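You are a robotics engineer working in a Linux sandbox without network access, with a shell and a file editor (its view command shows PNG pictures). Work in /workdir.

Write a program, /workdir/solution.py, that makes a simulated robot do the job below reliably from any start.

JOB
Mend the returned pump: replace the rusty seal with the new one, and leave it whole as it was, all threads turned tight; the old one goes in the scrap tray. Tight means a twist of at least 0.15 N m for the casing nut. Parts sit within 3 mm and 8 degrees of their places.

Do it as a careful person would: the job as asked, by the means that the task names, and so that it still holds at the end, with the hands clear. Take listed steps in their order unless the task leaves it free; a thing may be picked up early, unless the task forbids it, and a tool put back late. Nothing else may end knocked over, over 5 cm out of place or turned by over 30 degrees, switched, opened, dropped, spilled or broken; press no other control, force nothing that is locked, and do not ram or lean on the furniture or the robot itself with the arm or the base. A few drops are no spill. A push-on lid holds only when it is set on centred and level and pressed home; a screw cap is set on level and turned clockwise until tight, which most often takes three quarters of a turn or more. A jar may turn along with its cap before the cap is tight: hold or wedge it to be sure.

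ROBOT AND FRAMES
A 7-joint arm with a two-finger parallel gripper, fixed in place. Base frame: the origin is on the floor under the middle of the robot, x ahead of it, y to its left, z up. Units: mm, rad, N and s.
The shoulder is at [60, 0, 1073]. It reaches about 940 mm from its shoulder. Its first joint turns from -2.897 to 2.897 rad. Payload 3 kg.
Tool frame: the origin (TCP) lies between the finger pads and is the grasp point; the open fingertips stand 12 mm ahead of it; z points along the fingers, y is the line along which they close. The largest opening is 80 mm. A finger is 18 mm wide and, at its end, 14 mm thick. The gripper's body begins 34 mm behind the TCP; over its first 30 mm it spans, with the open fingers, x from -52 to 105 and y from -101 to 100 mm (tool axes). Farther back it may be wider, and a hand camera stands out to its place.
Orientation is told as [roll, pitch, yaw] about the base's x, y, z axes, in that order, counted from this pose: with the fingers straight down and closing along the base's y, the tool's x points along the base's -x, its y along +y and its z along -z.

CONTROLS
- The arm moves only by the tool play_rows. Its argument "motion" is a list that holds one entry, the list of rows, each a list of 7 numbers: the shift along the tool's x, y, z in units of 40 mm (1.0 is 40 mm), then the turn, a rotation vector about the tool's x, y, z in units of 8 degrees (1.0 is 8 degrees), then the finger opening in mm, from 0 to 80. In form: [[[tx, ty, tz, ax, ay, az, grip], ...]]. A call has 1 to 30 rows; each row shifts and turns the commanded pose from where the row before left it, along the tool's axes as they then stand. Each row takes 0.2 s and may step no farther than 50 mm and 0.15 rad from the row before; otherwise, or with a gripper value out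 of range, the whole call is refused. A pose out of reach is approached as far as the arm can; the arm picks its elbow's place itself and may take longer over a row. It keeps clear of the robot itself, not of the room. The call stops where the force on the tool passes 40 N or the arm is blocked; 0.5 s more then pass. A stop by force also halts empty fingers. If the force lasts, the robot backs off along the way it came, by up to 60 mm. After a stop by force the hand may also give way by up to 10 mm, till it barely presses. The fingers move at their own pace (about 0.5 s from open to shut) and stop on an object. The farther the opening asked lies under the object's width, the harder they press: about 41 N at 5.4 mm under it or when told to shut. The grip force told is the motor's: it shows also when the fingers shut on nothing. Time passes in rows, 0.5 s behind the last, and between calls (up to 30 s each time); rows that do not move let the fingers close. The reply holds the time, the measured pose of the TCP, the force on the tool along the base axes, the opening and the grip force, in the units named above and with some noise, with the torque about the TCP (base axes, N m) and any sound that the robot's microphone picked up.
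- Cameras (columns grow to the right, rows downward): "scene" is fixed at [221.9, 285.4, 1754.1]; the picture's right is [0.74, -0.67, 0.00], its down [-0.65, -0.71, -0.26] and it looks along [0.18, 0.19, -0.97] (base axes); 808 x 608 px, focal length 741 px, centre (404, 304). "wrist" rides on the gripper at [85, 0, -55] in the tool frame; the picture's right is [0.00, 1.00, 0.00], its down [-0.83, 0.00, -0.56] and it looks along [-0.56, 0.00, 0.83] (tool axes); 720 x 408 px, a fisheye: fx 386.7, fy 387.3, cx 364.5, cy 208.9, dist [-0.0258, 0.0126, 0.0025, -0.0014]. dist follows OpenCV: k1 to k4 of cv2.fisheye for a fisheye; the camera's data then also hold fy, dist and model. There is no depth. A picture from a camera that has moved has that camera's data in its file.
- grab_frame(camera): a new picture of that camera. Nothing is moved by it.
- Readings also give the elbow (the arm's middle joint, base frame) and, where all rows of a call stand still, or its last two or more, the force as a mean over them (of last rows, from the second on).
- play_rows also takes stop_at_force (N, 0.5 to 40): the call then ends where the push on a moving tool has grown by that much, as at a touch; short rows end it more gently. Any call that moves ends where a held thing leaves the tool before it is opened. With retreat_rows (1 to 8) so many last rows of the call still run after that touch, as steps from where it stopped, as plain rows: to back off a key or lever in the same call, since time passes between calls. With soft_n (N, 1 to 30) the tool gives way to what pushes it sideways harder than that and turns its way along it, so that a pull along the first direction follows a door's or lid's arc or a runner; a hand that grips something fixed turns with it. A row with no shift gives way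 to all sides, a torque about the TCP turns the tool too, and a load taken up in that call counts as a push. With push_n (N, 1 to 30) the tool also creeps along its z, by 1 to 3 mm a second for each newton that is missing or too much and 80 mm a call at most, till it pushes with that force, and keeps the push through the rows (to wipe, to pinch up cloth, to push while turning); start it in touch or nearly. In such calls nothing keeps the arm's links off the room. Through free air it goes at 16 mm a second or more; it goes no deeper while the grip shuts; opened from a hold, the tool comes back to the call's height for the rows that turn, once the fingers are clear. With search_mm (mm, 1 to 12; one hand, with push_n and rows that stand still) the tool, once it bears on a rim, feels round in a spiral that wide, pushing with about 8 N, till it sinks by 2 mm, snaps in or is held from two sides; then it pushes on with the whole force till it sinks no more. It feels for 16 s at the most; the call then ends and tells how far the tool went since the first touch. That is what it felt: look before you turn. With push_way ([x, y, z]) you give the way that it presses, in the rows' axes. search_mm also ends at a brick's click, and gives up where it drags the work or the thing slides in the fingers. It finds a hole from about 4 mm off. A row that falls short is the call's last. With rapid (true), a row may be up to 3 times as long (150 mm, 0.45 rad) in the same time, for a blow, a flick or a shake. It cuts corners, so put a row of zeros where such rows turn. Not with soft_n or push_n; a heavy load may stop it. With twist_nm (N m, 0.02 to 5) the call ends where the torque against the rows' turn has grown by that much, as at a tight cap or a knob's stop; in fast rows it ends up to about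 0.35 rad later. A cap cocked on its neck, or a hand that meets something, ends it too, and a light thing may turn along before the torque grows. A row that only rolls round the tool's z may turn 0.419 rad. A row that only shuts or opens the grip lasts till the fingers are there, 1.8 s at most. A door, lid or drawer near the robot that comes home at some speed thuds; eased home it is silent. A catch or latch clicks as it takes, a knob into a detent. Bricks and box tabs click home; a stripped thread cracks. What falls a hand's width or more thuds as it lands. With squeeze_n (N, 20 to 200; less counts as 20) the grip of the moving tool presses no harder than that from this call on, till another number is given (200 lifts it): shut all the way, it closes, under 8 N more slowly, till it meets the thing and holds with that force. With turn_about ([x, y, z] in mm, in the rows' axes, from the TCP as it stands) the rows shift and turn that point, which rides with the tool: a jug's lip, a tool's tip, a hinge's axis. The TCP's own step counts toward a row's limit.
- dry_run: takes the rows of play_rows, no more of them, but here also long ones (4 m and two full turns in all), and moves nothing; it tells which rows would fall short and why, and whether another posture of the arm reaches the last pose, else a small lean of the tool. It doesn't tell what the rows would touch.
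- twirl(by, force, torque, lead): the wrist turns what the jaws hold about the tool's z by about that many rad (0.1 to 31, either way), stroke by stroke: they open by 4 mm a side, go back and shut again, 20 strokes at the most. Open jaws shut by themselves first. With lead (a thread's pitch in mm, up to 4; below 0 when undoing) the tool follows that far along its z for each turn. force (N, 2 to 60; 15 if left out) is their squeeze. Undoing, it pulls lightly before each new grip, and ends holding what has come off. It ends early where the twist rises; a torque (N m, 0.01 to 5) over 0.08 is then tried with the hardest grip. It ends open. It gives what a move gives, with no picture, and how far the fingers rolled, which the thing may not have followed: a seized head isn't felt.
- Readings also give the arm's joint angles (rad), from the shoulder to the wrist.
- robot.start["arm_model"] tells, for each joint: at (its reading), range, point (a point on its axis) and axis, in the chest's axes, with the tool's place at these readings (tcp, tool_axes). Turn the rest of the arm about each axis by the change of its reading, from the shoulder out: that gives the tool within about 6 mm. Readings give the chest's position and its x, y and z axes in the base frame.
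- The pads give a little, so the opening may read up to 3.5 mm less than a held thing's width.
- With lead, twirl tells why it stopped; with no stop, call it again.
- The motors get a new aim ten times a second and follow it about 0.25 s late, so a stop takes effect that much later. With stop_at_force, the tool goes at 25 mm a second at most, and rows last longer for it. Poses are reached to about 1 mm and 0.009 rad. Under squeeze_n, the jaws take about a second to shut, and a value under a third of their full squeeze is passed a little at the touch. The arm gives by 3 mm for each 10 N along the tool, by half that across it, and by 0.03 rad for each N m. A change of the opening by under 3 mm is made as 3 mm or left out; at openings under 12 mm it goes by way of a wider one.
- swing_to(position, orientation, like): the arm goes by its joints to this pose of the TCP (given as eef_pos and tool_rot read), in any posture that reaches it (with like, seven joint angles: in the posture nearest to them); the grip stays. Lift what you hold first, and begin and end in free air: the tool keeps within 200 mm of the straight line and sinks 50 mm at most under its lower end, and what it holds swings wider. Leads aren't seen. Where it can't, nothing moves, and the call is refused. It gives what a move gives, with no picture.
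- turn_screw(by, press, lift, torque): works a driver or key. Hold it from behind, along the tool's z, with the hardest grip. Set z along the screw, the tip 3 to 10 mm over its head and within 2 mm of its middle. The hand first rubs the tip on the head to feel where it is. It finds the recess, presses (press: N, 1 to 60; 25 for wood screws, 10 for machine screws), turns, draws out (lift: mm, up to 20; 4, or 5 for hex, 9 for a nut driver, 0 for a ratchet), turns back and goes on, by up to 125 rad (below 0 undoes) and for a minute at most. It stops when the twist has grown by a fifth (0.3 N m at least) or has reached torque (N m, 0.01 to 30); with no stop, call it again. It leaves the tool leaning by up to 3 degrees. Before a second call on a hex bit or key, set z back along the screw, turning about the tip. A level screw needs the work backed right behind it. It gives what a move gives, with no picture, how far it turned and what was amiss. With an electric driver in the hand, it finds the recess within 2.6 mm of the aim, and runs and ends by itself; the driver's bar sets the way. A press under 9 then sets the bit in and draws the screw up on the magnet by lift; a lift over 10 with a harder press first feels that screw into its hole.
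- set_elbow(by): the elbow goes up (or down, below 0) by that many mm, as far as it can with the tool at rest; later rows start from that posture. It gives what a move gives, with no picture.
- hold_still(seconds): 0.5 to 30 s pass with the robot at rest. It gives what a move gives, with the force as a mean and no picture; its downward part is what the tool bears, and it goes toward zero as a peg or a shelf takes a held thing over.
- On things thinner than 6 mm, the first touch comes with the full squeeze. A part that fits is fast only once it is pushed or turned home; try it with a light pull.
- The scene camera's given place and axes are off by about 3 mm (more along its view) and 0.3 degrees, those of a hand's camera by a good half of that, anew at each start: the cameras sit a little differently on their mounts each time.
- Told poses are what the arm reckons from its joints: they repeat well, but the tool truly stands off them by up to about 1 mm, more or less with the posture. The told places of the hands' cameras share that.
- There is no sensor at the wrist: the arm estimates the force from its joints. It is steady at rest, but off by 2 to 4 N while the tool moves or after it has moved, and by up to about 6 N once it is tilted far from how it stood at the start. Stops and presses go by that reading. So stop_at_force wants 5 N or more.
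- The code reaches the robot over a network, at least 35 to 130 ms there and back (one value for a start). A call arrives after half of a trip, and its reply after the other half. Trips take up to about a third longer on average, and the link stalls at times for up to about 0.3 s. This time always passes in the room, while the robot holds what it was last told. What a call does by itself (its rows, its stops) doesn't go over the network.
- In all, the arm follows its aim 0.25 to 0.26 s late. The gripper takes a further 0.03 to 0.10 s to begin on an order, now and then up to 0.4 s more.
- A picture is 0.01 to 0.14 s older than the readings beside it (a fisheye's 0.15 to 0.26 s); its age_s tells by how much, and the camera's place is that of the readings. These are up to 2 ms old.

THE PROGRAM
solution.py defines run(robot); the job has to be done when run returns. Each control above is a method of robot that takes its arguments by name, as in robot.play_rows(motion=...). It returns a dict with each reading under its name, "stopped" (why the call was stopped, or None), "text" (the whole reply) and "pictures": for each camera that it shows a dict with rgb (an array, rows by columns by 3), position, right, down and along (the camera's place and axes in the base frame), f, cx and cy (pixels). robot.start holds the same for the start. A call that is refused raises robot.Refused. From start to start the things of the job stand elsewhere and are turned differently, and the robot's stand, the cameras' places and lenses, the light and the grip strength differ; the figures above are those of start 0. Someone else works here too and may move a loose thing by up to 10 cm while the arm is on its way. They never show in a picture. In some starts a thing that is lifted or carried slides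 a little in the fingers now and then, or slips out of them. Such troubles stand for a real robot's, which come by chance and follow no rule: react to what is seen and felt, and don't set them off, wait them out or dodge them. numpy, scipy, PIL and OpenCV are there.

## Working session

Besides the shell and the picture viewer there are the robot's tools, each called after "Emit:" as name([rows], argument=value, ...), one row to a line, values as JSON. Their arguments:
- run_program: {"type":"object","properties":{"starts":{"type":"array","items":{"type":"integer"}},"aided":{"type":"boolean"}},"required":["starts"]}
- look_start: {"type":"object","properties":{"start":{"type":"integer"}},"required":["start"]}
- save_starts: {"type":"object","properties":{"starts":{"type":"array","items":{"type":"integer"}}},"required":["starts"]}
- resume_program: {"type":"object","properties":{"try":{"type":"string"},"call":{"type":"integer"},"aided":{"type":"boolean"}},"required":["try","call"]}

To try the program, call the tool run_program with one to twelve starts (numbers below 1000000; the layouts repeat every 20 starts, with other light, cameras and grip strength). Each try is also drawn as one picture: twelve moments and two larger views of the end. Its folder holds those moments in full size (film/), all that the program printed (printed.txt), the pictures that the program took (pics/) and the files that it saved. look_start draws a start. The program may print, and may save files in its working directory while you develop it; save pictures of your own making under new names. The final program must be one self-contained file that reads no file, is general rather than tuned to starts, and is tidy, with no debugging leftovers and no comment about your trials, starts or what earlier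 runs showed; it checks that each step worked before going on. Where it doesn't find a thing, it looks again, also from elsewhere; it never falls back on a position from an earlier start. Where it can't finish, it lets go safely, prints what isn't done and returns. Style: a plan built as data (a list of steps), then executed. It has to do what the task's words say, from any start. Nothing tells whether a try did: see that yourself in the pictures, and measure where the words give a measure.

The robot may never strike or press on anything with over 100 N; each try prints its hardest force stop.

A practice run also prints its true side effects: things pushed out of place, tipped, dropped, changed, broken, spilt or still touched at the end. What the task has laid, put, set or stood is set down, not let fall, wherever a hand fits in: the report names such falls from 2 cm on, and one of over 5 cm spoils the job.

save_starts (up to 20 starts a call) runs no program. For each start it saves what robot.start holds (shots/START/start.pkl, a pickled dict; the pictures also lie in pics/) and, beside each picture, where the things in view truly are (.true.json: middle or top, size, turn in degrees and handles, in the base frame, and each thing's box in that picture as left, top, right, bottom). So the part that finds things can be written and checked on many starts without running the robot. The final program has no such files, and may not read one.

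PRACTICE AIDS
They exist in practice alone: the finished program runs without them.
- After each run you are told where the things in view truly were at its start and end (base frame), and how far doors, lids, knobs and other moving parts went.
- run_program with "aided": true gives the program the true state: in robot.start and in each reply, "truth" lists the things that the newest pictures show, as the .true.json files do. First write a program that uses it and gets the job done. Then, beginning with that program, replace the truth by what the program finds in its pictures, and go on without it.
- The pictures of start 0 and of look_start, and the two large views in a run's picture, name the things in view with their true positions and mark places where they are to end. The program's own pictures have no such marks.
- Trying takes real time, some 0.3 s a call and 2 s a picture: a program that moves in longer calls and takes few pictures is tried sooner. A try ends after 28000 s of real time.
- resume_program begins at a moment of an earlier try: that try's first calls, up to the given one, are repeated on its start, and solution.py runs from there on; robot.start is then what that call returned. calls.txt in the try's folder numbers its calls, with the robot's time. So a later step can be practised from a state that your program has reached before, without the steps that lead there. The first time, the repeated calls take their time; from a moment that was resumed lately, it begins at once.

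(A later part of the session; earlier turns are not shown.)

```bash
cd /workdir/dev && wc -l src/*.py && cat build.py && cat wrap.py && cat src/a_head.py
```

```text
  111 src/a_head.py
  315 src/b_vision.py
  151 src/c_models.py
  227 src/d_map.py
  138 src/e_arm.py
  267 src/f_look.py
  150 src/g_handle.py
  251 src/h_job.py
   43 src/i_plan.py
 1653 total
"""build.py [final | last=N | resume=runs/X@call | extra=file]"""
import sys, glob, pickle, base64, zlib, ast
o=dict(a.split('=') if '=' in a else (a,1) for a in sys.argv[1:])
src=''.join(open(f).read() for f in sorted(glob.glob('/workdir/dev/src/*.py')))
if 'final' not in o:
    res=None
    if 'resume' in o:
        d,n=o['resume'].split('@'); st=pickle.load(open(f'/workdir/{d}/meta.pkl','rb'))['states']
        res=base64.b64encode(zlib.compress(pickle.dumps((int(n),st[int(n)])))).decode()
    src+=open('/workdir/dev/wrap.py').read()+f"\nRESUME={res!r}\nLAST={o.get('last')}\nSLIPS={o.get('slips',0)}\nONLY={o.get('only')!r}\n"
    if 'extra' in o: src+=open(o['extra']).read()
ast.parse(src); open('/workdir/solution.py','w').write(src); print(len(src.split('\n')),'lines')


# ===================== development harness (not part of the final program)
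import pickle as _pk, time as _time, copy as _copy, traceback as _tb
_LOG = open("log.txt", "w")
_S = dict(n=0, truth=None, shots=[], job=None, t0=_time.time())
_NAMES = {"nut": "casing nut", "cover": "casing cover", "clip": "impeller clip", "impeller": "vaned impeller"}
def _log(*a): _LOG.write(" ".join(str(x) for x in a) + "\n"); _LOG.flush()
def _r(v, d=1): return str(np.round(np.asarray(v, float), d).tolist()).replace(" ", "")
def _tr(names):
    return " ".join(f"{t['name']}:{_r(t['centre'],0)}/y{t['yaw']:.0f}/t{t.get('tilt')}" for t in (_S['truth'] or []) if t['name'] in names).replace(".0", "")
def _tname(part): return _NAMES.get(part.name.split()[0], part.name)
class _Spy:
    def __init__(s, robot): s._r = robot; s.start = robot.start; s.Refused = robot.Refused; _S['truth'] = robot.start.get('truth')
    def __getattr__(s, name):
        def call(**kw):
            r = getattr(s._r, name)(**kw); _S['n'] += 1
            if r.get('truth'): _S['truth'] = r['truth']
            if name == 'grab_frame': return r
            opts = {k: v for k, v in kw.items() if k != 'motion'}
            extra = [l for l in r['text'].split('\n') if any(w in l for w in ('heard', 'went', 'twist', 'fingers', 'short'))]
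            if name != 'hold_still':
                _log(f"  #{_S['n']} {'rows%d' % len(kw['motion'][0]) if 'motion' in kw else name} {opts or ''} t{r['t']} p{_r(r['eef_pos'])} a{_r(np.array(r['eef_pos'])-_S['job'].arm.aim.p)} r{_r(r['tool_rot'],3)} F{_r(r['force'])} m{r['moment'][2]} w{r['grip_width']}/{r['grip_force']} q{_r(np.array(r['joint angles'])[[0,2,6]],2)} e{r['elbow'][2]:.0f}",
                     ('STOP ' + r['stopped'][:70 if 'limit' not in r['stopped'] else 300]) if r['stopped'] else '', extra or '')
            return r
        return call
_look = Arm.look
def _look2(self, camera="wrist"):
    s = _look(self, camera); s.n = _S['n']; job = _S['job']
    _S['shots'].append(dict(n=s.n, camera=camera, meta={k: v for k, v in s.picture.items() if k != 'rgb'}, p=self.pose.p, R=self.pose.R, grip=self.width, truth=_S['truth'], step=_S.get('step'),
        mount=self.mount.copy(), pump=None if job.pump is None else (job.pump.p, job.pump.R), parts={k: (p.place, None if p.pose is None else (p.pose.p, p.pose.R)) for k, p in job.parts.items()}))
    return s
Arm.look = _look2
_fit = fit
def fit(shots, model, pose, play, *a, **k):
    out, met = _fit(shots, model, pose, play, *a, **k)
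    _log(f"  FIT {_tb.extract_stack()[-2].name} pics{[getattr(s,'n',0) for s in shots]} p{_r(out.p,2)} d{_r(out.p-pose.p,2)} yaw{np.degrees(out.yaw):.2f} tilt{np.degrees(out.tilt):.1f} met{met:.2f}", _r(k['mount'], 4) if 'mount' in k else '')
    return out, met
def _trace(name):
    f = getattr(Job, name)
    def g(self, *a, **k):
        part = next((x for x in a if isinstance(x, Part)), self.held)
        res = None
        try:
            res = f(self, *a, **k); return res
        finally:
            if part is not None: _log(f" <{name}{'=%.2f' % res if isinstance(res, (float, bool, np.bool_)) else ''} {part.name} {part.place} {'' if part.pose is None else _r(part.pose.p,2)+' tilt%.1f'%np.degrees(np.pi-part.pose.tilt if part.place=='hand' else part.pose.tilt)} | {_tr((_tname(part),'returned pump'))}")
    setattr(Job, name, g)
for _n in ('examine', 'identify', 'measure_held', 'take', 'release', 'press_home', 'line_up', 'height_on_pump', 'find'): _trace(_n)
import random as _random
_D = dict(left=None, z=0, count=0)
_take0, _play0 = Job.take, Arm.play
def _take(self, part, pose, width):
    _take0(self, part, pose, width)
    if 'rng' not in _D: _D['rng'] = _random.Random(hash((round(float(self.pump.p[0]), 3), SLIPS)))
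    rng = _D['rng']; chance = SLIPS if not ONLY else SLIPS * any(o in part.name for o in ONLY.split(','))
    hot = rng.random() < chance * 0.5 ** _D.get(_S['step'], 0)
    _D.update(left=rng.randint(1, 26) if hot else None, z=self.arm.pose.p[2], name=part.name)
def _play(self, rows, **options):
    if _D['left'] is None or self.least_width is None or options: return _play0(self, rows, **options)
    pose = self.aim
    for k, row in enumerate(rows):
        pose = pose @ Pose(np.array(row[:3]) * SHIFT_UNIT, turn(np.array(row[3:6]) * TURN_UNIT))
        if pose.p[2] > _D['z'] + 20: _D['left'] -= 1
        if _D['left'] <= 0: break
    else:
        if pose.p[2] > _D['z'] + 20: _D['left'] -= 3
        return _play0(self, rows)
    _D['left'] = None; _D[_S['step']] = _D.get(_S['step'], 0) + 1
    tail = [list(r) for r in rows[k:k + 3]] + [[0] * 7 for _ in range(max(0, k + 3 - len(rows)))]
    for r in tail: r[6] = min(self.width + 7, 80)
    _log(f"INJECT {_D['name']} at {_r(pose.p - _S['job'].pump.p, 0)}")
    return _play0(self, list(rows[max(0,k-24):k]) + tail + [[0] * 7])
Job.take, Arm.play = _take, _play
_carry = carry_out
def carry_out(job, step):
    _S['job'] = job; _S['step'] = step
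    _log(f"STEP {step} call {_S['n']} real {_time.time()-_S['t0']:.0f}")
    _S.setdefault('states', {})[_S['n']] = _copy.deepcopy(dict(step=step, pump=job.pump and (job.pump.p, job.pump.R), tray=job.tray and (job.tray.p, job.tray.R), mount=job.arm.mount, opening=job.arm.opening, least=job.arm.least_width,
        held=job.held and job.held.name, bench=job.bench and (job.bench.points[len(job.bench.bare) // 2, len(job.bench.bare) // 2], np.packbits(job.bench.bare)), parts={k: (p.place, None if p.pose is None else (p.pose.p, p.pose.R)) for k, p in job.parts.items()}))
    try: return _carry(job, step)
    finally: _pk.dump(dict(shots=_S['shots'], states=_S['states']), open("meta.pkl", "wb"))
_print = print
def print(*a): _log("PRINT", *a); _print(*a)
_run = run
def _restore(job, st):
    job.pump = st['pump'] and Pose(*st['pump']); job.tray = st['tray'] and Pose(*st['tray']); job.arm.mount[:] = st['mount']; job.arm.opening = st['opening']; job.arm.least_width = st['least']
    if st['bench']:
        job.bench = BenchMap(st['bench'][0]); b = np.unpackbits(st['bench'][1]); k = int(len(b) ** 0.5); job.bench.bare = np.pad(b.reshape(k, k), (len(job.bench.bare) - k) // 2).astype(bool)
    for k, (place, pose) in st['parts'].items(): job.parts[k].place, job.parts[k].pose = place, pose and Pose(*pose)
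    job.held = st['held'] and job.parts[st['held']]
def run(robot):
    robot = _Spy(robot)
    try:
        if RESUME is None:
            if LAST is not None: del PLAN[LAST:]
            return _run(robot)
        import base64, zlib
        n, st = _pk.loads(zlib.decompress(base64.b64decode(RESUME))); _S['n'] = n
        job = Job(robot); _restore(job, st); _S['job'] = job
        if 'experiment' in globals(): return experiment(job)
        for step in PLAN[PLAN.index(st['step']):LAST]:
            if not carry_out(job, step): print("Not done", step); return
    finally:
        _log("END", _S['n'], f"real {_time.time()-_S['t0']:.0f}", _tr(('casing nut', 'casing cover', 'impeller clip', 'vaned impeller', 'new seal', 'rusty seal', 'returned pump', 'scrap tray')))
        _pk.dump(dict(shots=_S['shots'], states=_S.get('states')), open("meta.pkl", "wb"))
"""Replace the rusty shaft seal of the returned pump and close the pump up again.

The pump, the parts and the tray are found by colour and then measured by fitting
their outlines to pictures from the hand's camera. Lengths are in mm, angles in rad.
"""
from copy import copy
from dataclasses import dataclass, field, replace
from functools import cached_property
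from itertools import combinations, product

import cv2
import numpy as np
from scipy import ndimage
from scipy.spatial.transform import Rotation

X, Y, UP = np.eye(3)
FINGERS_DOWN = np.diag([-1.0, 1.0, -1.0])
YAWS = np.arange(24) * np.pi / 12
BENCH = 740.0
SHOULDER = np.array([60.0, 0.0, 1073.0])


class Trouble(Exception):
    """A step did not work out."""


class Missing(Trouble):
    """A search has not found its thing."""


# ----------------------------------------------------------------- geometry

def turn(vector):
    return Rotation.from_rotvec(vector).as_matrix()


def turn_of(matrix):
    return Rotation.from_matrix(matrix).as_rotvec()


def spin(yaw):
    return turn(UP * yaw)


def heading(yaw):
    return np.array([np.cos(yaw), np.sin(yaw), 0.0])


def bearing(vector):
    return float(np.arctan2(vector[1], vector[0]))


def nearest_angle(angle, near, period=2 * np.pi):
    return angle + period * round((near - angle) / period)


def at_height(point, z):
    return np.array([point[0], point[1], z], float)


def apart(a, b):
    """The level distance between two points."""
    return float(np.hypot(a[0] - b[0], a[1] - b[1]))


def swing_between(a, b):
    """The shortest turn that takes the unit vector a to the unit vector b."""
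    axis = np.cross(a, b)
    sine = np.linalg.norm(axis)
    if sine < 1e-9:
        return np.eye(3) if a @ b > 0 else turn([np.pi, 0.0, 0.0])
    return turn(axis / sine * np.arctan2(sine, a @ b))


@dataclass
class Pose:
    p: np.ndarray
    R: np.ndarray = field(default_factory=lambda: np.eye(3))

    def __matmul__(self, other):
        return Pose(self.p + self.R @ other.p, self.R @ other.R)

    def inverse(self):
        return Pose(-self.R.T @ self.p, self.R.T)

    def carry(self, points):
        return np.asarray(points, float) @ self.R.T + self.p

    def shifted(self, by):
        return Pose(self.p + by, self.R)

    @property
    def axis(self):
        return self.R[:, 2]

    @property
    def yaw(self):
        return bearing(self.R[:, 0])

    @property
    def tilt(self):
        return float(np.arccos(np.clip(self.axis[2], -1.0, 1.0)))


def alike(a, b):
    return np.linalg.norm(a.p - b.p) < 15 and np.linalg.norm(turn_of(a.R.T @ b.R)) < 0.3


def at_least(pose, z):
    return Pose(at_height(pose.p, max(pose.p[2], z)), pose.R)
```

```bash
cd /workdir/dev && cat src/d_map.py src/e_arm.py
```

```text
# ---------------------------------------------------------- room for the hand

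WRIST_MIDDLE, WRIST_EASY = -0.8, 2.4
PICK_TILTS = (0.0, -0.2, 0.2, -0.35, 0.35, -0.5, 0.55, -0.6, 0.7, 0.85, 1.0)
LEANING, ON_ITS_SIDE = 0.2, 80.0
EYE, SIGHT = np.array([85.0, 0.0, -55.0]), np.array([-0.56, 0.0, 0.83])


def hand_pose(point, yaw, tilt=0.0):
    """The hand with its fingers down; a positive tilt raises the camera's side."""
    return Pose(np.asarray(point, float), spin(yaw) @ FINGERS_DOWN @ turn(tilt * Y))


def hand_yaw(pose):
    return bearing(pose.R[:, 1]) - np.pi / 2


def wrist_strain(point, yaw):
    """How far the last joint stands from the middle of its range with the hand at this yaw."""
    return abs(nearest_angle(bearing(point - SHOULDER) - yaw - WRIST_MIDDLE, 0.0))


def wrist_of(hand):
    return hand.p - 210 * hand.axis


def too_far(hand):
    return np.linalg.norm(wrist_of(hand) - SHOULDER) > 772


def within_reach(hand):
    return (not too_far(hand) and apart(wrist_of(hand), SHOULDER) > 230
            and hand.axis @ heading(bearing(hand.p - SHOULDER)) > -0.6
            and wrist_strain(hand.p, hand_yaw(hand)) < WRIST_EASY)


def viewing(point, yaw, height):
    """A hand pose at a height from which the camera looks at a point as steeply as the arm's reach allows."""
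    for pull_in, tilt in product(np.arange(0, 400, 25), (0.55, 0.35, 0.15, 0.0)):
        frame = hand_pose(point, yaw, tilt).R
        eye, sight = frame @ EYE, frame @ SIGHT
        inward = heading(bearing(point - SHOULDER)) * np.sign(500 - apart(point, SHOULDER))
        hand = Pose(point + pull_in * inward - eye + sight * (height + eye[2] - point[2]) / sight[2], frame)
        if within_reach(hand):
            return hand
    raise Trouble("the arm cannot look at that place")


HAND_BODY = np.concatenate([box.skin for box in (
    Box((-17, -101, -50), (17, 101, -34)), Box((-31, -103, -100), (31, 103, -50)), Box((-52, -45, -82), (-29, 45, -44)),
    Box((30, -25, -82), (105, 25, -48)), Box((-50, -50, -170), (95, 50, -105)))])
FINGER = np.concatenate([Box((-9, 0, -9), (9, 14, 12)).skin, Box((-11, 0, -34), (11, 28, -12)).skin])


def opening_for(width):
    return min(width + 12.0, 80.0)


def hand_points(opening):
    finger = FINGER + opening / 2 * Y
    return np.concatenate([HAND_BODY, finger, finger * (1, -1, 1)])


def wrist_discs(hand):
    """Middles and radii of level discs that fill the underside of the arm's wrist."""
    back = wrist_of(hand)
    across = np.cross(hand.axis, back - SHOULDER)
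    across /= np.linalg.norm(across)
    balls = [back, *(back + 88 * np.cross(hand.axis, across) + aside * across for aside in (-70, 0, 70))]
    middles = [ball - depth * UP for ball in balls for depth in (55, 40, 15)]
    return np.array(middles), np.tile((25.0, 45.0, 58.0), len(balls))


def hand_floor(hand):
    """The highest floor that the hand stays clear of."""
    return min(hand.carry(HAND_BODY)[:, 2].min() - 4.0, hand.carry(FINGER)[:, 2].min() - 1.4)


def clasps(hand, width, points):
    """Whether the open hand gets down around these points without touching them, and has them between its pads."""
    x, y, z = np.concatenate([hand.shifted(lift * UP).inverse().carry(points) for lift in range(0, 50, 10)]).T
    fouls = (z < -31) & (abs(x) < 35) | (abs(x) < 12) & (abs(y) > opening_for(width) / 2 - 2) & (z < 14)
    between = y[:len(points)][((abs(x) < 8) & (z > -9) & (z < 9.5))[:len(points)]]
    return not fouls.any() and len(between) > 0 and np.ptp(between) > width - 2


def landings(kind, held):
    """Ways to put down a held part so that it comes to rest upright, or else on its side, the best first.

    Each is a cost, the hand's pose at yaw 0 over a floor at the origin, and how far the part then has to fall.
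    """
    options = []
    for tilt in np.arange(-14, 28) * 0.05:
        hand = hand_pose(np.zeros(3), 0.0, tilt)
        pose = hand @ held
        rest = hand.shifted(kind.resting(pose.R, np.zeros(3)).p - pose.p)
        fall = max(-hand_floor(rest), 0.0)
        cost = 15 * pose.tilt if pose.tilt < kind.steady else ON_ITS_SIDE + 150 * abs(pose.tilt - np.pi / 2)
        if fall < 18:
            options.append((cost + 5 * fall + abs(tilt), rest.shifted(fall * UP), fall))
    return sorted(options, key=lambda option: option[0])


def hand_at(point, yaw, tilt, width, points):
    """The hand with its pads at a point of a part, or as little above it as the floor allows, and that lift.
    The hand is None if it does not fit around the part."""
    hand = hand_pose(point, yaw, tilt)
    hand = hand.shifted(-PAD * hand.axis)
    lift = max(points[:, 2].min() - hand_floor(hand), 0.0)
    hand = hand.shifted(lift * UP)
    return hand if width < 70 and clasps(hand, width, points) else None, lift


def grasps(kind, pose, first_yaw=0.0):
    """Ways to take a part squarely, each a cost, the hand's pose and the width gripped.
    An upright part is best taken with the least lean, any other so that it can be turned upright."""
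    points, upright, flat = pose.carry(kind.points), pose.tilt < LEANING, np.sin(pose.tilt) < LEANING
    yaws = first_yaw + YAWS if flat else bearing(pose.axis) + np.array([0.0, np.pi])
    options = []
    for (height, width), tilt, higher in product(kind.holds[:1] if upright else kind.holds, PICK_TILTS, (0.0, 3.5)):
        for index, yaw in enumerate(yaws):
            hand, lift = hand_at(pose.carry(height * UP) + higher * UP, yaw, tilt, width, points)
            if hand is not None:
                if upright or kind.steady == ANY_WAY_UP:
                    cost = 150 * abs(tilt) + (12 * (index % 8 > 0) if kind is COVER else 0.05 * index)
                elif index == 0 or not flat or kind is COVER:
                    cost = min((option[0] for option in landings(kind, hand.inverse() @ pose)), default=np.inf)
                options.append((cost + 2 * (lift + higher), hand, width))
    return sorted(options, key=lambda option: option[0])


def cramped_grasps(kind, pose, first_yaw):
    """Ways to take a part across its whole width, from any side and off its middle, to get it into the open."""
    points, options = pose.carry(kind.points), []
    for yaw, tilt, aside, higher in product(YAWS, PICK_TILTS, (0.0, -5.0, 5.0), (0.0, 5.0)):
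        along = heading(yaw + (first_yaw if np.sin(pose.tilt) < LEANING else bearing(pose.axis)))
        across = np.cross(UP, along)
        middle, reaches = pose.carry(kind.height / 2 * UP), points @ across
        point = middle + aside * along + ((reaches.min() + reaches.max()) / 2 - middle @ across) * across
        hand, lift = hand_at(point + higher * UP, bearing(along), tilt, np.ptp(reaches), points)
        if hand is not None:
            askew = abs(np.sin(2 * yaw) * np.sin(pose.tilt))
            options.append((10 * askew + 4 * abs(tilt) + 0.5 * (abs(aside) + lift + higher), hand, np.ptp(reaches)))
    return options


class BenchMap:
    """Where the bench around the pump is bare, on a grid."""
    CELL, SPAN = 2.5, 640.0

    def __init__(self, middle):
        offsets = np.arange(-self.SPAN, self.SPAN, self.CELL)
        self.points = at_height(middle, BENCH) + np.stack(
            [*np.meshgrid(offsets, offsets, indexing="ij"), np.zeros((len(offsets),) * 2)], axis=-1)
        self.bare = self.distances(middle) < 105

    def add(self, shot):
        count, labels, stats, _ = cv2.connectedComponentsWithStats(shot.masks["bench"].astype(np.uint8))
        wide = (stats[:, cv2.CC_STAT_AREA] > 0.03 * labels.size) & (np.arange(count) > 0)
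        self.bare |= shot.sample(wide[labels], self.points) & shot.shows(self.points)

    def cells(self, points):
        index = np.rint((np.asarray(points)[..., :2] - self.points[0, 0, :2]) / self.CELL).astype(int)
        return tuple(np.moveaxis(np.clip(index, 0, len(self.bare) - 1), -1, 0))

    def distances(self, point):
        return np.hypot(self.points[..., 0] - point[0], self.points[..., 1] - point[1])

    def inside(self, pose, size):
        return over(pose, size, self.points)

    def past_front(self):
        """Which cells lie beyond the bench's front edge, as seen from the robot."""
        offsets, distances = self.points - SHOULDER, self.distances(SHOULDER)
        degrees = np.degrees(np.arctan2(offsets[..., 1], offsets[..., 0])).astype(int)
        front = np.full(361, np.inf)
        np.minimum.at(front, degrees[self.bare], distances[self.bare])
        return distances > front[degrees]


def depths(mask):
    """For each cell of a mask, how far in mm the nearest cell outside it is."""
    return cv2.distanceTransform(mask.astype(np.uint8), cv2.DIST_L2, cv2.DIST_MASK_PRECISE) * BenchMap.CELL


def over(pose, size, points):
    """Which points lie over a rectangle of this size."""
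    return np.all(np.abs(pose.inverse().carry(points)[..., :2]) < np.array(size) / 2, axis=-1)


class Room:
    """The heights of what stands on the bench, and the room that this leaves.
    Whatever is on or behind the bench and neither bare nor known is taken to rise steeply from its edge."""

    def __init__(self, bench, floor, things):
        self.bench, self.floor = bench, floor
        patches, _ = ndimage.label(~ndimage.binary_closing(bench.bare, iterations=3))
        foreign = (patches > 0) & (np.bincount(patches.ravel())[patches] * bench.CELL ** 2 > 1200)
        self.from_edge = depths(~foreign)
        heights = 12.0 * foreign + 2.0 * depths(foreign) * bench.past_front()
        solids = [pose.carry(solid.points) for model, pose in things for solid in model]
        tops = [max(round(points[:, 2].max() - self.floor, 1), 0.0) for points in solids]
        for points, top in zip(solids, tops):
            corners = cv2.convexHull(np.stack(bench.cells(points)[::-1], axis=1).astype(np.int32))
            heights = np.maximum(heights, cv2.fillConvexPoly(np.zeros_like(heights), corners, top))
        self.levels = np.unique(np.float32([*np.arange(0.0, 280.0, 8.0), *tops]))
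        self.heights, self.gaps = np.float32(heights), {}

    def gaps_at(self, layer):
        """For each cell, how far it is from anything higher than a level; inside that, less than zero."""
        if layer not in self.gaps:
            free, half = self.heights <= self.levels[layer], self.bench.CELL / 2
            self.gaps[layer] = np.where(free, depths(free) - half, half - depths(~free))
        return self.gaps[layer]

    def gap_of_hand(self, hand, opening):
        """The least level distance from the hand and wrist to anything that reaches up to it."""
        if not within_reach(hand):
            return -np.inf
        middles, radii = wrist_discs(hand)
        points = np.concatenate([middles, hand.carry(hand_points(opening))])
        radii = np.pad(radii, (0, len(points) - len(radii)))
        layers = np.maximum(np.searchsorted(self.levels, points[:, 2] - self.floor - 1.0) - 1, 0)
        rows, columns = self.bench.cells(points)
        return min((self.gaps_at(layer)[rows, columns] - radii)[layers == layer].min() for layer in set(layers))


# ---------------------------------------------------------------------- arm

SHIFT_UNIT, TURN_UNIT, SHUT = 40.0, np.radians(8.0), 0.0
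GIVE = 0.3


class Arm:
    """Moves, grips and pictures. aim is the commanded pose, from which all rows count."""

    def __init__(self, robot):
        self.robot, self.state = robot, robot.start
        self.opening = float(np.clip(robot.start["grip_width"], 0.0, 80.0))
        self.least_width = None
        self.aim, self.mount = self.pose, np.zeros(6)

    @property
    def pose(self):
        return Pose(np.array(self.state["eef_pos"], float),
                    Rotation.from_euler("xyz", self.state["tool_rot"]).as_matrix() @ FINGERS_DOWN)

    @property
    def wrist(self):
        return self.state["joint angles"][6]

    @property
    def width(self):
        return self.state["grip_width"]

    @property
    def lifting_force(self):
        return self.state["force"][2]

    def call(self, control, **arguments):
        """Run a control; tells whether it ran to its end."""
        self.state = getattr(self.robot, control)(**arguments)
        if self.state["stopped"] or control == "twirl" or "push_n" in arguments:
            self.aim = self.pose
        if self.least_width is not None and self.width < self.least_width:
            self.least_width, self.aim = None, self.pose
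            raise Trouble("the part slipped out of the fingers")
        return not self.state["stopped"]

    def play(self, rows, **options):
        for first in range(0, len(rows), 30):
            some = np.array(rows[first:first + 30], float)
            for row in some:
                self.aim = self.aim @ Pose(row[:3] * SHIFT_UNIT, turn(row[3:6] * TURN_UNIT))
            self.opening = some[-1, 6]
            if not self.call("play_rows", motion=[some.tolist()], **options):
                return False
        return True

    def way_to(self, target, step=45.0):
        """Poses along a straight line; the hand turns the way that the wrist's range allows."""
        start = self.aim
        shift = target.p - start.p
        sweep = nearest_angle(bearing(target.p - SHOULDER) - bearing(start.p - SHOULDER), 0.0)
        yaw = nearest_angle(hand_yaw(target) - hand_yaw(start), 0.0)
        if abs(yaw) > 0.3:
            yaw = nearest_angle(yaw, self.wrist + sweep - WRIST_MIDDLE)
        lean = turn_of(start.R.T @ spin(-yaw) @ target.R)
        count = int(max(np.linalg.norm(shift) / step, np.hypot(yaw, 1.2 * np.linalg.norm(lean)) / 0.13)) + 1
        return [Pose(start.p + shift * share, spin(yaw * share) @ start.R @ turn(lean * share))
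                for share in np.linspace(0, 1, count + 1)]

    def rows_to(self, target, step=45.0):
        way = self.way_to(target, step)
        moves = [before.inverse() @ after for before, after in zip(way, way[1:])]
        return [[*(move.p / SHIFT_UNIT), *(turn_of(move.R) / TURN_UNIT), self.opening] for move in moves]

    def go(self, target, step=45.0, **options):
        """A move through free air, where the measured pose also tells something about the aim."""
        free = self.play(self.rows_to(target, step), **options)
        shift, twist = self.pose.p - self.aim.p, turn_of(self.pose.R @ self.aim.R.T)
        share = 1.0 if np.linalg.norm(shift) > 2.5 or np.linalg.norm(twist) > 0.02 else 0.3
        self.aim = Pose(self.aim.p + share * shift, turn(share * twist) @ self.aim.R)
        return free

    def reach(self, target, within=2.5, step=45.0, **options):
        """Go to a pose, and correct what is left over."""
        for _ in range(3):
            free = self.go(target, step, **options)
            miss = np.linalg.norm(self.pose.p - target.p)
            if free and miss < within:
                return
        if not free or miss > 4.0:
            raise Trouble("the hand did not get to its place")

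    def rise(self, z):
        if self.pose.p[2] < z - 5:
            self.reach(Pose(at_height(self.aim.p, z), self.aim.R), within=20.0)

    def travel(self, target, height):
        """Go up to a safe height, which a leaning hand raises, across, and down to the target.
        If the straight way is out of reach, the hand turns nearer to the robot."""
        height += 150 * max(np.pi - min(self.aim.tilt, target.tilt) - 0.6, 0.0)
        if apart(self.pose.p, target.p) > 8 or np.linalg.norm(turn_of(self.pose.R.T @ target.R)) > 0.1:
            self.rise(height)
            above = at_least(target, height)
            if any(too_far(hand) for hand in self.way_to(above)[2:-2]):
                nearer = at_height(SHOULDER, above.p[2]) + 520 * heading(bearing(target.p - SHOULDER))
                self.reach(Pose(nearer, self.aim.R), within=20.0)
                self.reach(Pose(nearer, target.R), within=20.0)
            if target.p[2] < height - 5:
                self.reach(above, within=8.0)
        self.reach(target)

    def nudge(self, down, step=2.0, **options):
        """Shift the commanded pose straight down, whatever load the arm is under."""
        count = int(abs(down) / step) + 1
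        shift = self.aim.R.T @ UP * -down / count / SHIFT_UNIT
        return self.play([[*shift, 0, 0, 0, self.opening]] * count, **options)

    def still(self, opening):
        return [[0, 0, 0, 0, 0, 0, opening]]

    def roll(self, angle, opening, rate=0.41):
        count = int(abs(angle) / rate) + 1
        return [[0, 0, 0, 0, 0, angle / count / TURN_UNIT, opening]] * count

    def jaws(self, opening):
        self.least_width = None
        if opening != self.opening:
            self.play(self.still(opening))

    def grip(self, width):
        """Shut the jaws on a part of this width; from now on its loss is noticed."""
        self.jaws(SHUT)
        if not width - 4.5 < self.width < width + 2.0:
            raise Trouble(f"the jaws shut to {self.width:.1f} mm instead of {width:.0f} mm")
        self.least_width = self.width - 5.0

    def look(self, camera="wrist"):
        self.call("hold_still", seconds=0.5)
        picture = self.robot.grab_frame(camera=camera)["pictures"][camera]
        return Shot(picture, self.mount, self.pose, self.width) if camera == "wrist" else Shot(picture)
```

```bash
cd /workdir/dev && cat src/f_look.py src/g_handle.py
```

```text
# ------------------------------------------------------------------ looking

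OVERLOOK = BENCH + 330
SEEN = 0.33


class Lookout:
    """What is known of the bench, and the ways to learn it."""

    def __init__(self, robot):
        self.robot, self.arm = robot, Arm(robot)
        self.pump = self.tray = self.bench = self.held = None
        self.failed_grasps = []
        self.parts = {part.name: part for part in [
            *(Part(f"nut {k + 1}", NUT, stud=k) for k in range(3)),
            Part("cover", COVER), Part("clip", CLIP), Part("impeller", IMPELLER),
            Part("rusty seal", OLD_SEAL), Part("new seal", NEW_SEAL, "lost")]}

    @property
    def level(self):
        return self.pump.p[2]

    @property
    def cruise(self):
        """The height at which the hand and what it holds pass over everything. A lost part may lie on the pump."""
        tops = [part.top for part in self.placed("loose")]
        tops += [BENCH + STUD_TIP + 1.5 * part.kind.radius for part in self.placed("lost")]
        return max([BENCH + STUD_TIP + 4, *tops]) + (80 if self.held is not None and self.held.kind is COVER else 45)

    def placed(self, place, without=None):
        return [part for part in self.parts.values() if part.place == place and part is not without]

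    def pump_model(self, without=None):
        model = list(BODY)
        for part in self.placed("pump", without):
            model += raised(part.kind.model, part.kind.seat, *part.seat(Pose(np.zeros(3))).p[:2])
        return model

    def things(self, without=None):
        """The models and poses of all that is known to stand on the bench."""
        loose = [(part.kind.model, part.pose) for part in self.placed("loose", without)]
        return [(self.pump_model() + MOUNTING, self.pump), (TRAY_WALLS, self.tray), *loose]

    def room(self, without=None):
        return Room(self.bench, self.level, [(PLATE, self.pump), *self.things(without)])

    def floor_at(self, spot):
        """The point under a spot on which a loose part rests."""
        on_plate, in_tray = over(self.pump, np.add(PLATE_SIZE, 8), spot), over(self.tray, TRAY_SIZE, spot)
        decks = [drum.top for drum in self.pump_model() if drum.radius > max(apart(spot, self.pump.p), 20)]
        return at_height(spot, self.level + max(PLATE_TOP * on_plate, TRAY_FLOOR * in_tray, *decks))

    def stud_yaw(self, offset):
        """Of the hand's yaws that stand at an offset to a stud, the easiest for the wrist."""
        return min((self.pump.yaw + bearing(way) + offset for way in STUD_WAYS),
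                   key=lambda yaw: wrist_strain(self.pump.p, yaw + 0.5))

    def overlook(self, point, yaw, height=OVERLOOK):
        self.arm.travel(viewing(at_height(point, BENCH), yaw, height), height)
        return self.arm.look()

    def fitted_pump(self, shot, reach=0.0, step=1.0):
        turned = [Pose(self.pump.p, spin(yaw) @ self.pump.R) for yaw in np.linspace(-0.3, 0.3, 31)]
        pose = best_of([shot], self.pump_model(), turned, disc(reach, step)) if reach else self.pump
        return fit([shot], self.pump_model(), pose, (1.5, 1.5, 0, 0, 0, 0.03), reaches=(6, 4, 3, 2, 1.5, 1.5))

    def measure_pump(self, shot):
        """Correct the pump's pose. If it is far off, find the pump again and have the step start over."""
        for reach in (0.0, 4.0):
            pose, met = self.fitted_pump(shot, reach)
            if met > 0.25:
                self.pump = pose
                return
        pose, met = self.fitted_pump(self.overlook(self.pump.p, bearing(self.pump.p - SHOULDER)), 110.0, 2.5)
        self.pump = pose if met > SEEN else self.pump
        raise Trouble("the pump is not as it was")

    def view_pump(self, yaw):
        self.arm.travel(hand_pose(at_height(self.pump.p, self.cruise), yaw), self.cruise)
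        return self.arm.look()

    def height_on_pump(self, part, shot):
        """How far over its seat a part sits on its shaft or stud, or None if it is not there."""
        seat, model = part.seat(self.pump), part.kind.model
        shot.in_front = [(self.pump_model(without=part), self.pump)]
        level, _ = best_placed([shot], model, seat, np.arange(-1, 36, 0.3)[:, None] * UP)
        for play in ((0.3, 0.3, 1.0, 0, 0, 0), (1.0, 1.0, 1.0, 0.15, 0.15, 0)):
            pose, met = fit([shot], model, level, play)
            if met > SEEN and pose.p[2] > seat.p[2] - 2 and believable([shot], part.kind, pose, met):
                return pose.p[2] - seat.p[2]
        return None

    def sight_pump(self):
        """Candidates for the pump from one picture after another."""
        yield from pumps_in(Shot(self.robot.start["pictures"]["scene"]))
        for sweep in (0.0, 0.6, 1.1, -0.6):
            yield from pumps_in(self.overlook(SHOULDER + 480 * heading(sweep), sweep, BENCH + 450))
            yield from pumps_in(self.arm.look("scene"))

    def survey(self):
        """Find the pump, set the hand's camera right on it, map the bench and find the tray and the new seal."""
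        for sighting in self.sight_pump():
            ahead = bearing(sighting.p - SHOULDER)
            far = [self.overlook(sighting.p, ahead)]
            near = [pose for pose in pumps_in(far[0]) if apart(pose.p, sighting.p) < 60]
            if near:
                break
        else:
            raise Missing("the pump is nowhere to be seen")
        far += [self.overlook(near[0].p + 110 * heading(ahead + way), ahead + yaw)
                for way, yaw in ((1.6, -1.4), (3.1, 0.0), (-1.6, 1.6))]
        close = []
        for yaw, aside, height in ((2.9, 0, 210), (1.5, 60, 225), (1.5, -60, 225), (0.0, 0, 210), (-1.5, 0, 210)):
            point = at_height(near[0].p, BENCH + height) + aside * heading(ahead + yaw + np.pi / 2)
            self.arm.travel(hand_pose(point, ahead + yaw), BENCH + 200)
            close.append(self.arm.look())
        model = self.pump_model()
        pose, _ = best_placed(close, model, near[0], disc(6, 1))
        pose, met = fit(close + far, model, pose, (3, 3, 2, 0, 0, 0.05), mount=self.arm.mount,
                        reaches=(9, 7, 5, 4, 3, 2, 1.5, 1.5, 1.5))
        if met < 0.35:
            raise Trouble("the pump's outline does not fit the pictures")
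        self.pump, self.bench = square_to_plate(pose, far), BenchMap(pose.p)
        for shot in far + [Shot(self.robot.start["pictures"]["scene"])]:
            self.bench.add(shot)
        self.find_tray(far)
        self.bench.bare |= self.bench.inside(self.tray, np.add(TRAY_SIZE, 30))
        self.find(self.parts["new seal"], far)

    def lookouts(self, near, shots=()):
        """Pictures of the bench, from near a point at first and then from all around the pump."""
        yield from shots
        if near is not None:
            for yaw in (0.0, 1.5):
                yield self.overlook(near, bearing(near - SHOULDER) + yaw)
        ahead = bearing(self.pump.p - SHOULDER)
        for way, yaw in ((1.6, 0.0), (3.1, 1.5), (-1.6, 0.0), (-1.6, -1.3), (0.0, 1.5), (1.6, 1.5)):
            point = self.pump.p + (190 if way else 120) * heading(ahead + way)
            yield self.overlook(point, bearing(point - SHOULDER) + yaw)
            yield self.arm.look("scene")

    def find_tray(self, shots=()):
        for shot in self.lookouts(None if self.tray is None else self.tray.p, shots):
            tray = tray_in(shot)
            if tray is not None and apart(tray.p, self.pump.p) < 480:
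                self.tray = tray
                return shot
        raise Missing("the scrap tray is nowhere to be seen")

    def find(self, part, shots=()):
        """Search for a part on its seat, where it was last, all over the bench, and on and around the pump."""
        last, part.place = None if part.pose is None else part.middle, "lost"
        if last is not None and last[2] > self.level + 80:
            if self.height_on_pump(part, self.view_pump(self.stud_yaw(np.pi))) is not None:
                part.place = "pump"
                return
        tried = []
        for spot in self.suspects(part, last, shots):
            room = self.room()
            if room.from_edge[self.bench.cells(spot)] > 3 and all(apart(spot, other) > 10 for other in tried):
                tried.append(spot)
                if self.identify(part, spot, room):
                    return
        raise Missing(f"the {part.name} is nowhere to be seen")

    def find_missing(self):
        for part in self.placed("lost"):
            self.find(part)

    def suspects(self, part, last, shots):
        """Spots at which a part may lie, the likelier ones first."""
        kind = part.kind
        if last is not None and (last[2] < self.level + kind.height + 20 or apart(last, self.pump.p) < 30):
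            yield last
        for count, shot in enumerate(self.lookouts(last, shots)):
            shot.in_front = []
            self.bench.add(shot)
            for colour in kind.colours:
                shot.in_front = self.things() + [(PLATE, self.pump)] * (colour in ("other", "dull"))
                spots = shot.blobs(colour, self.level + 0.6 * kind.height, *kind.area)
                yield from sorted(spots, key=lambda spot: apart(spot, self.pump.p if last is None else last))
            if count == 1 and last is not None:
                yield self.pump.p
        yield from (self.pump.carry(68 * heading(angle)) for angle in YAWS)

    def overlaps(self, kind, pose):
        """Whether a part at this pose would lie inside something else."""
        inside = np.zeros(len(kind.core), bool)
        for model, other in self.things():
            points = (other.inverse() @ pose).carry(kind.core)
            inside |= hidden(model, points + 0.01, points)
        return inside.mean() > 0.3

    def close_views(self, spot, room):
        """Two pictures of a spot, from as near as there is room and from different sides."""
        arm, shots, into_pump, inward = self.arm, [], self.pump.inverse(), heading(bearing(SHOULDER - spot))
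        yaws = sorted(YAWS, key=lambda yaw: wrist_strain(spot, yaw))
        for lift, pull_in, yaw in product((65, 110, 160, 210), (0, 40, 80, 120), yaws):
            hand = hand_pose(spot + lift * UP + pull_in * inward, yaw)
            ray = hand.inverse().carry(spot) - EYE
            screened = hidden(PUMP_BULK, into_pump.carry(hand.carry(EYE)), into_pump.carry(spot))
            if (ray @ SIGHT > 0.9 * np.linalg.norm(ray) and (not screened or apart(spot, self.pump.p) < 40)
                    and all(abs(nearest_angle(yaw - hand_yaw(shot.hand), 0.0)) > 1.0 for shot in shots)
                    and room.gap_of_hand(hand, 80.0) > 8):
                arm.travel(at_least(hand, self.cruise), self.cruise)
                arm.jaws(80.0)
                if not arm.go(hand, stop_at_force=10):
                    arm.rise(arm.pose.p[2] + 20)
                shots.append(arm.look())
                shots[-1].in_front = self.things()
                if len(shots) == 2:
                    break
        return shots

    def identify(self, part, spot, room):
        """Look whether a part lies near a spot, and which way up."""
        kind, perched = part.kind, apart(spot, self.pump.p) < 40
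        floor = self.floor_at(self.pump.p if perched else spot)
        shots = self.close_views(floor + kind.height * UP, room)
        pose, met = lying_pose(shots, kind, floor, perched)
        telling = any(shot.sample(shot.masks[kind.colours[0]], pose.carry(kind.points)[None]).mean() > 0.04
                      for shot in shots)
        if not (telling or kind is COVER) or not believable(shots, kind, pose, met) or self.overlaps(kind, pose):
            return False
        part.place, part.pose = "loose", pose
        return True


def square_to_plate(pump, shots):
    """The pump's pose, turned by whole studs so that its axes are those of its base plate."""
    def bench_in_corners(pose):
        corners = pose.carry([[(x, y, PLATE_TOP) for x, y in product((-58, -50, 50, 58), repeat=2)]])
        return sum(np.sum(shot.sample(shot.masks["bench"], corners) & shot.shows(corners)) for shot in shots)
    return min((Pose(pump.p, spin(bearing(way)) @ pump.R) for way in STUD_WAYS), key=bench_in_corners)


def believable(shots, kind, pose, met):
    """Whether a fitted outline is met well enough and filled with the part's colour in every picture.
    The cover's colour tells nothing, as it is much like the bench's."""
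    points = pose.carry(kind.core)
    for shot in [] if kind is COVER else shots:
        shown = points[shot.shows(points)][None]
        if shown.size > 30 and sum(shot.sample(shot.masks[colour], shown).mean() for colour in kind.colours) < 0.35:
            return False
    return met > (0.7 * SEEN if "brass" in kind.colours else SEEN)


def lying_pose(shots, kind, spot, perched):
    """Of the ways in which a part can rest near a spot, the one that the pictures show, and the share of edges met.
    A perched part may rest on anything, and so at any height."""
    step = float(np.clip(kind.radius / 8, 1.2, 3.5 if perched else 2.5))
    shifts = disc(40.0 if perched or kind is COVER else 16.0, step)
    if perched and kind.radius > 20:
        shifts = np.concatenate([shifts + lift * UP for lift in np.arange(-0.45, 0.7, 0.11) * kind.radius])
    soft, found = [shot.softened(1.1 * step) for shot in shots], []
    for tilt, roll in kind.rests:
        yaws = YAWS if np.sin(tilt) > 0.01 else YAWS[:8] if kind is COVER else YAWS[:1]
        poses = [kind.resting(spin(yaw) @ turn(tilt * Y) @ spin(roll), spot) for yaw in yaws]
        guesses = [best_placed(soft, kind.model, pose, shifts, every=int(step)) for pose in poses]
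        play = (3, 3, 3, 0.15, 0.15, 0.15) if perched or (tilt and kind.radius > 20) else (3, 3, 1, 0.05, 0.05, 0.15)
        for pose, _ in sorted(guesses, key=lambda guess: -guess[1])[:3]:
            pose, met = fit(shots, kind.model, pose, play, reaches=(7, 5, 4, 3, 2, 1.5, 1.5, 1.5))
            found.append((best_placed(shots, kind.model, pose)[1], pose, met))
    _, pose, met = max(found, key=lambda entry: entry[0])
    return Pose(pose.p, spin(pose.yaw)) if pose.tilt < 0.06 else pose, met


# ----------------------------------------------------------------- handling

class Handler(Lookout):
    """Takes loose parts and sets them down."""

    def grasp_for(self, part):
        """The hand pose and the width at which to take a loose part, or None if there is no room."""
        room, kind = self.room(without=part), part.kind
        first_yaw = part.pose.yaw if kind is COVER else self.stud_yaw(np.pi)
        for options, least, enough in ((grasps, 3.0, 18.0), (cramped_grasps, -1.0, 7.0)):
            rated = []
            for cost, hand, width in options(kind, part.pose, first_yaw):
                gap = room.gap_of_hand(hand, opening_for(width))
                if gap > least and not any(alike(hand, other) for other in self.failed_grasps):
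                    rated.append((cost - 18 * min(gap / enough, 1.0), hand, width))
            if rated:
                return min(rated, key=lambda option: option[0])[1:]
        return None

    def hover(self, part):
        """Bring the open hand over a loose part; returns the grasp."""
        grasp = self.grasp_for(part)
        if grasp is None:
            part.place, self.failed_grasps = "lost", []
            raise Trouble(f"there is no room for the hand at the {part.name}")
        self.arm.travel(grasp[0].shifted(60 * UP), self.cruise)
        self.arm.jaws(opening_for(grasp[1]))
        return grasp

    def examine(self, part):
        """Measure a loose part from just above the place where it should be; tells whether it is there."""
        self.hover(part)
        kind, shots = part.kind, [self.arm.look()]
        shots[0].in_front = self.things(without=part)
        pose, _ = best_placed(shots, kind.model, part.pose, disc(10, 0.7))
        pose, met = fit(shots, kind.model, pose, (2, 2, 0.3, 0, 0, 0.1 * (kind is COVER or pose.tilt > LEANING)))
        there = believable(shots, kind, pose, met)
        if there:
            part.pose = pose
        return there

    def measure_held(self, shot):
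        """Check that the held part still sits in the hand as it was taken, and refine its place there."""
        part, hand = self.held, shot.hand
        model, taken, twist = part.kind.model, hand @ part.pose, 0.03 * (part.kind is COVER)
        pad = hand.carry(PAD * UP)
        tipped = [Pose(pad + frame @ (taken.p - pad), frame @ taken.R)
                  for frame in (turn(hand.R[:, 1] * angle) for angle in np.arange(-0.24, 0.25, 0.04))]
        slid = best_of([shot], model, tipped, disc(7, 0.5, hand.R[:, 0], hand.axis))
        _, slid_met = fit([shot], model, slid, (1.5, 1, 1.5, 0, 0.05, twist), hand.R)
        pose, _ = best_placed([shot], model, taken, disc(1.5, 0.25, hand.R[:, 0], hand.R[:, 1]))
        pose, met = fit([shot], model, pose, (0.5, 0.5, 0.3, 0, 0.003, twist), hand.R, reaches=(2, 1.5, 1.5, 1.5))
        if met < max(0.15, 0.65 * slid_met):
            raise Trouble(f"the {part.name} has shifted in the fingers")
        part.pose = hand.inverse() @ pose
        shot.in_front = [(model, pose)]

    def take(self, part, pose, width):
        self.arm.grip(width)
        self.held, part.place, part.pose = part, "hand", self.arm.pose.inverse() @ pose

    def release(self, place):
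        part, self.held = self.held, None
        part.place, part.pose = place, self.arm.pose @ part.pose
        self.arm.jaws(opening_for(self.arm.width + 1.0))

    def come_down(self, target, gaps):
        """Approach slowly from above, in stages."""
        for gap in gaps:
            if not self.arm.go(target.shifted(gap * UP), step=12.0 if gap > 5 else 3.0, stop_at_force=10):
                if self.arm.pose.p[2] > target.p[2] + gap + 1.5:
                    raise Trouble("the hand touched something on its way down")

    def pick_up(self, part):
        """Take a loose part, or note it as lost if it is not in its place. If the cover is in the way, move that."""
        cover = self.parts["cover"]
        if cover in self.placed("loose", part) and apart(cover.middle, part.middle) < 130 and not self.grasp_for(part):
            self.pick_up(cover)
            if self.held is cover:
                self.park()
            self.find_missing()
        if not self.examine(part):
            part.place = "lost"
            return
        hand, width = self.hover(part)
        part.place = "lost"
        self.failed_grasps.append(hand)
        self.come_down(hand, (22, 7, 0))
        self.take(part, part.pose, width)
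        self.failed_grasps.clear()
        if not self.arm.go(self.arm.aim.shifted(25 * UP), step=12.0):
            raise Trouble(f"the {part.name} is caught")

    def free_spots(self, part):
        """Places on the bench near the hand that leave room around a part and its neighbours, the best first."""
        kind, room, bench = part.kind, self.room(), self.bench
        from_pump, from_shoulder = bench.distances(self.pump.p), bench.distances(SHOULDER)
        lack = (np.maximum(kind.radius + 45 - room.gaps_at(0), 0) + np.maximum(kind.radius + 80 - room.from_edge, 0)
                + np.maximum(kind.radius + 140 - from_pump, 0) + np.maximum(abs(from_shoulder - 540) - 170, 0))
        for other in self.placed("loose"):
            if COVER in (kind, other.kind):
                lack += np.maximum(150 - bench.distances(other.middle), 0)
        cost = bench.distances(self.arm.aim.p) + 0.3 * from_pump + 8 * lack
        cost[bench.inside(self.tray, TRAY_SIZE)] = np.inf
        spots = bench.points[::5, ::5].reshape(-1, 3)[cost[::5, ::5].argsort(axis=None)[:300]]
        return [at_height(spot, self.level) for spot in spots]

    def landing_at(self, spots):
        """The hand's pose for putting the held part on the first spot that has room, and the fall that is left.
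        A part that comes to lie on its side is laid so that the next grasp can set it upright."""
        part, room, opening = self.held, self.room(), opening_for(self.arm.width + 1.0)

        def roomy(hand, width):
            return all(room.gap_of_hand(hand @ Pose(np.zeros(3), spin(roll)), opening_for(width)) > 12
                       for roll in (-0.3, 0.3))

        for _, rest, fall in landings(part.kind, part.pose):
            lying = rest @ part.pose
            next_grasps = grasps(part.kind, lying) if lying.tilt > part.kind.steady else []
            next_grasps = [(hand, width) for cost, hand, width in next_grasps if cost < next_grasps[0][0] + 20]
            for spot in spots:
                frames = [Pose(spot, spin(hand_yaw(self.arm.aim) + yaw)) for yaw in YAWS]
                gaps = np.array([room.gap_of_hand(frame @ rest, opening) for frame in frames])
                for k in np.argsort(np.minimum(YAWS, 2 * np.pi - YAWS) - np.minimum(gaps, 22)):
                    if gaps[k] > 8 and (not next_grasps or any(roomy(frames[k] @ hand, width)
                                                               for hand, width in next_grasps)):
                        return frames[k] @ rest, fall
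        raise Trouble(f"there is no room to put the {part.name} down")

    def set_down(self, spots):
        arm, part = self.arm, self.held
        hand, fall = self.landing_at(spots)
        arm.travel(hand.shifted(40 * UP), self.cruise)
        self.come_down(hand, (14,))
        for _ in range(4):
            before = arm.pose.p[2]
            arm.go(hand.shifted(-4 * UP * (fall < 0.5)), step=1.3, stop_at_force=6)
            if arm.pose.p[2] < hand.p[2] + 1.5 or arm.pose.p[2] > before - 0.6:
                break
        self.release("loose")
        if part.pose.tilt < 0.1 and hand.tilt > np.pi - 0.1 and fall < 2.0:
            part.pose = Pose(self.floor_at(part.pose.p), spin(part.pose.yaw))
        else:
            part.place = "lost"
        arm.reach(arm.aim.shifted((part.kind.height + 25) * UP), within=8.0)

    def park(self):
        self.set_down(self.free_spots(self.held))
```

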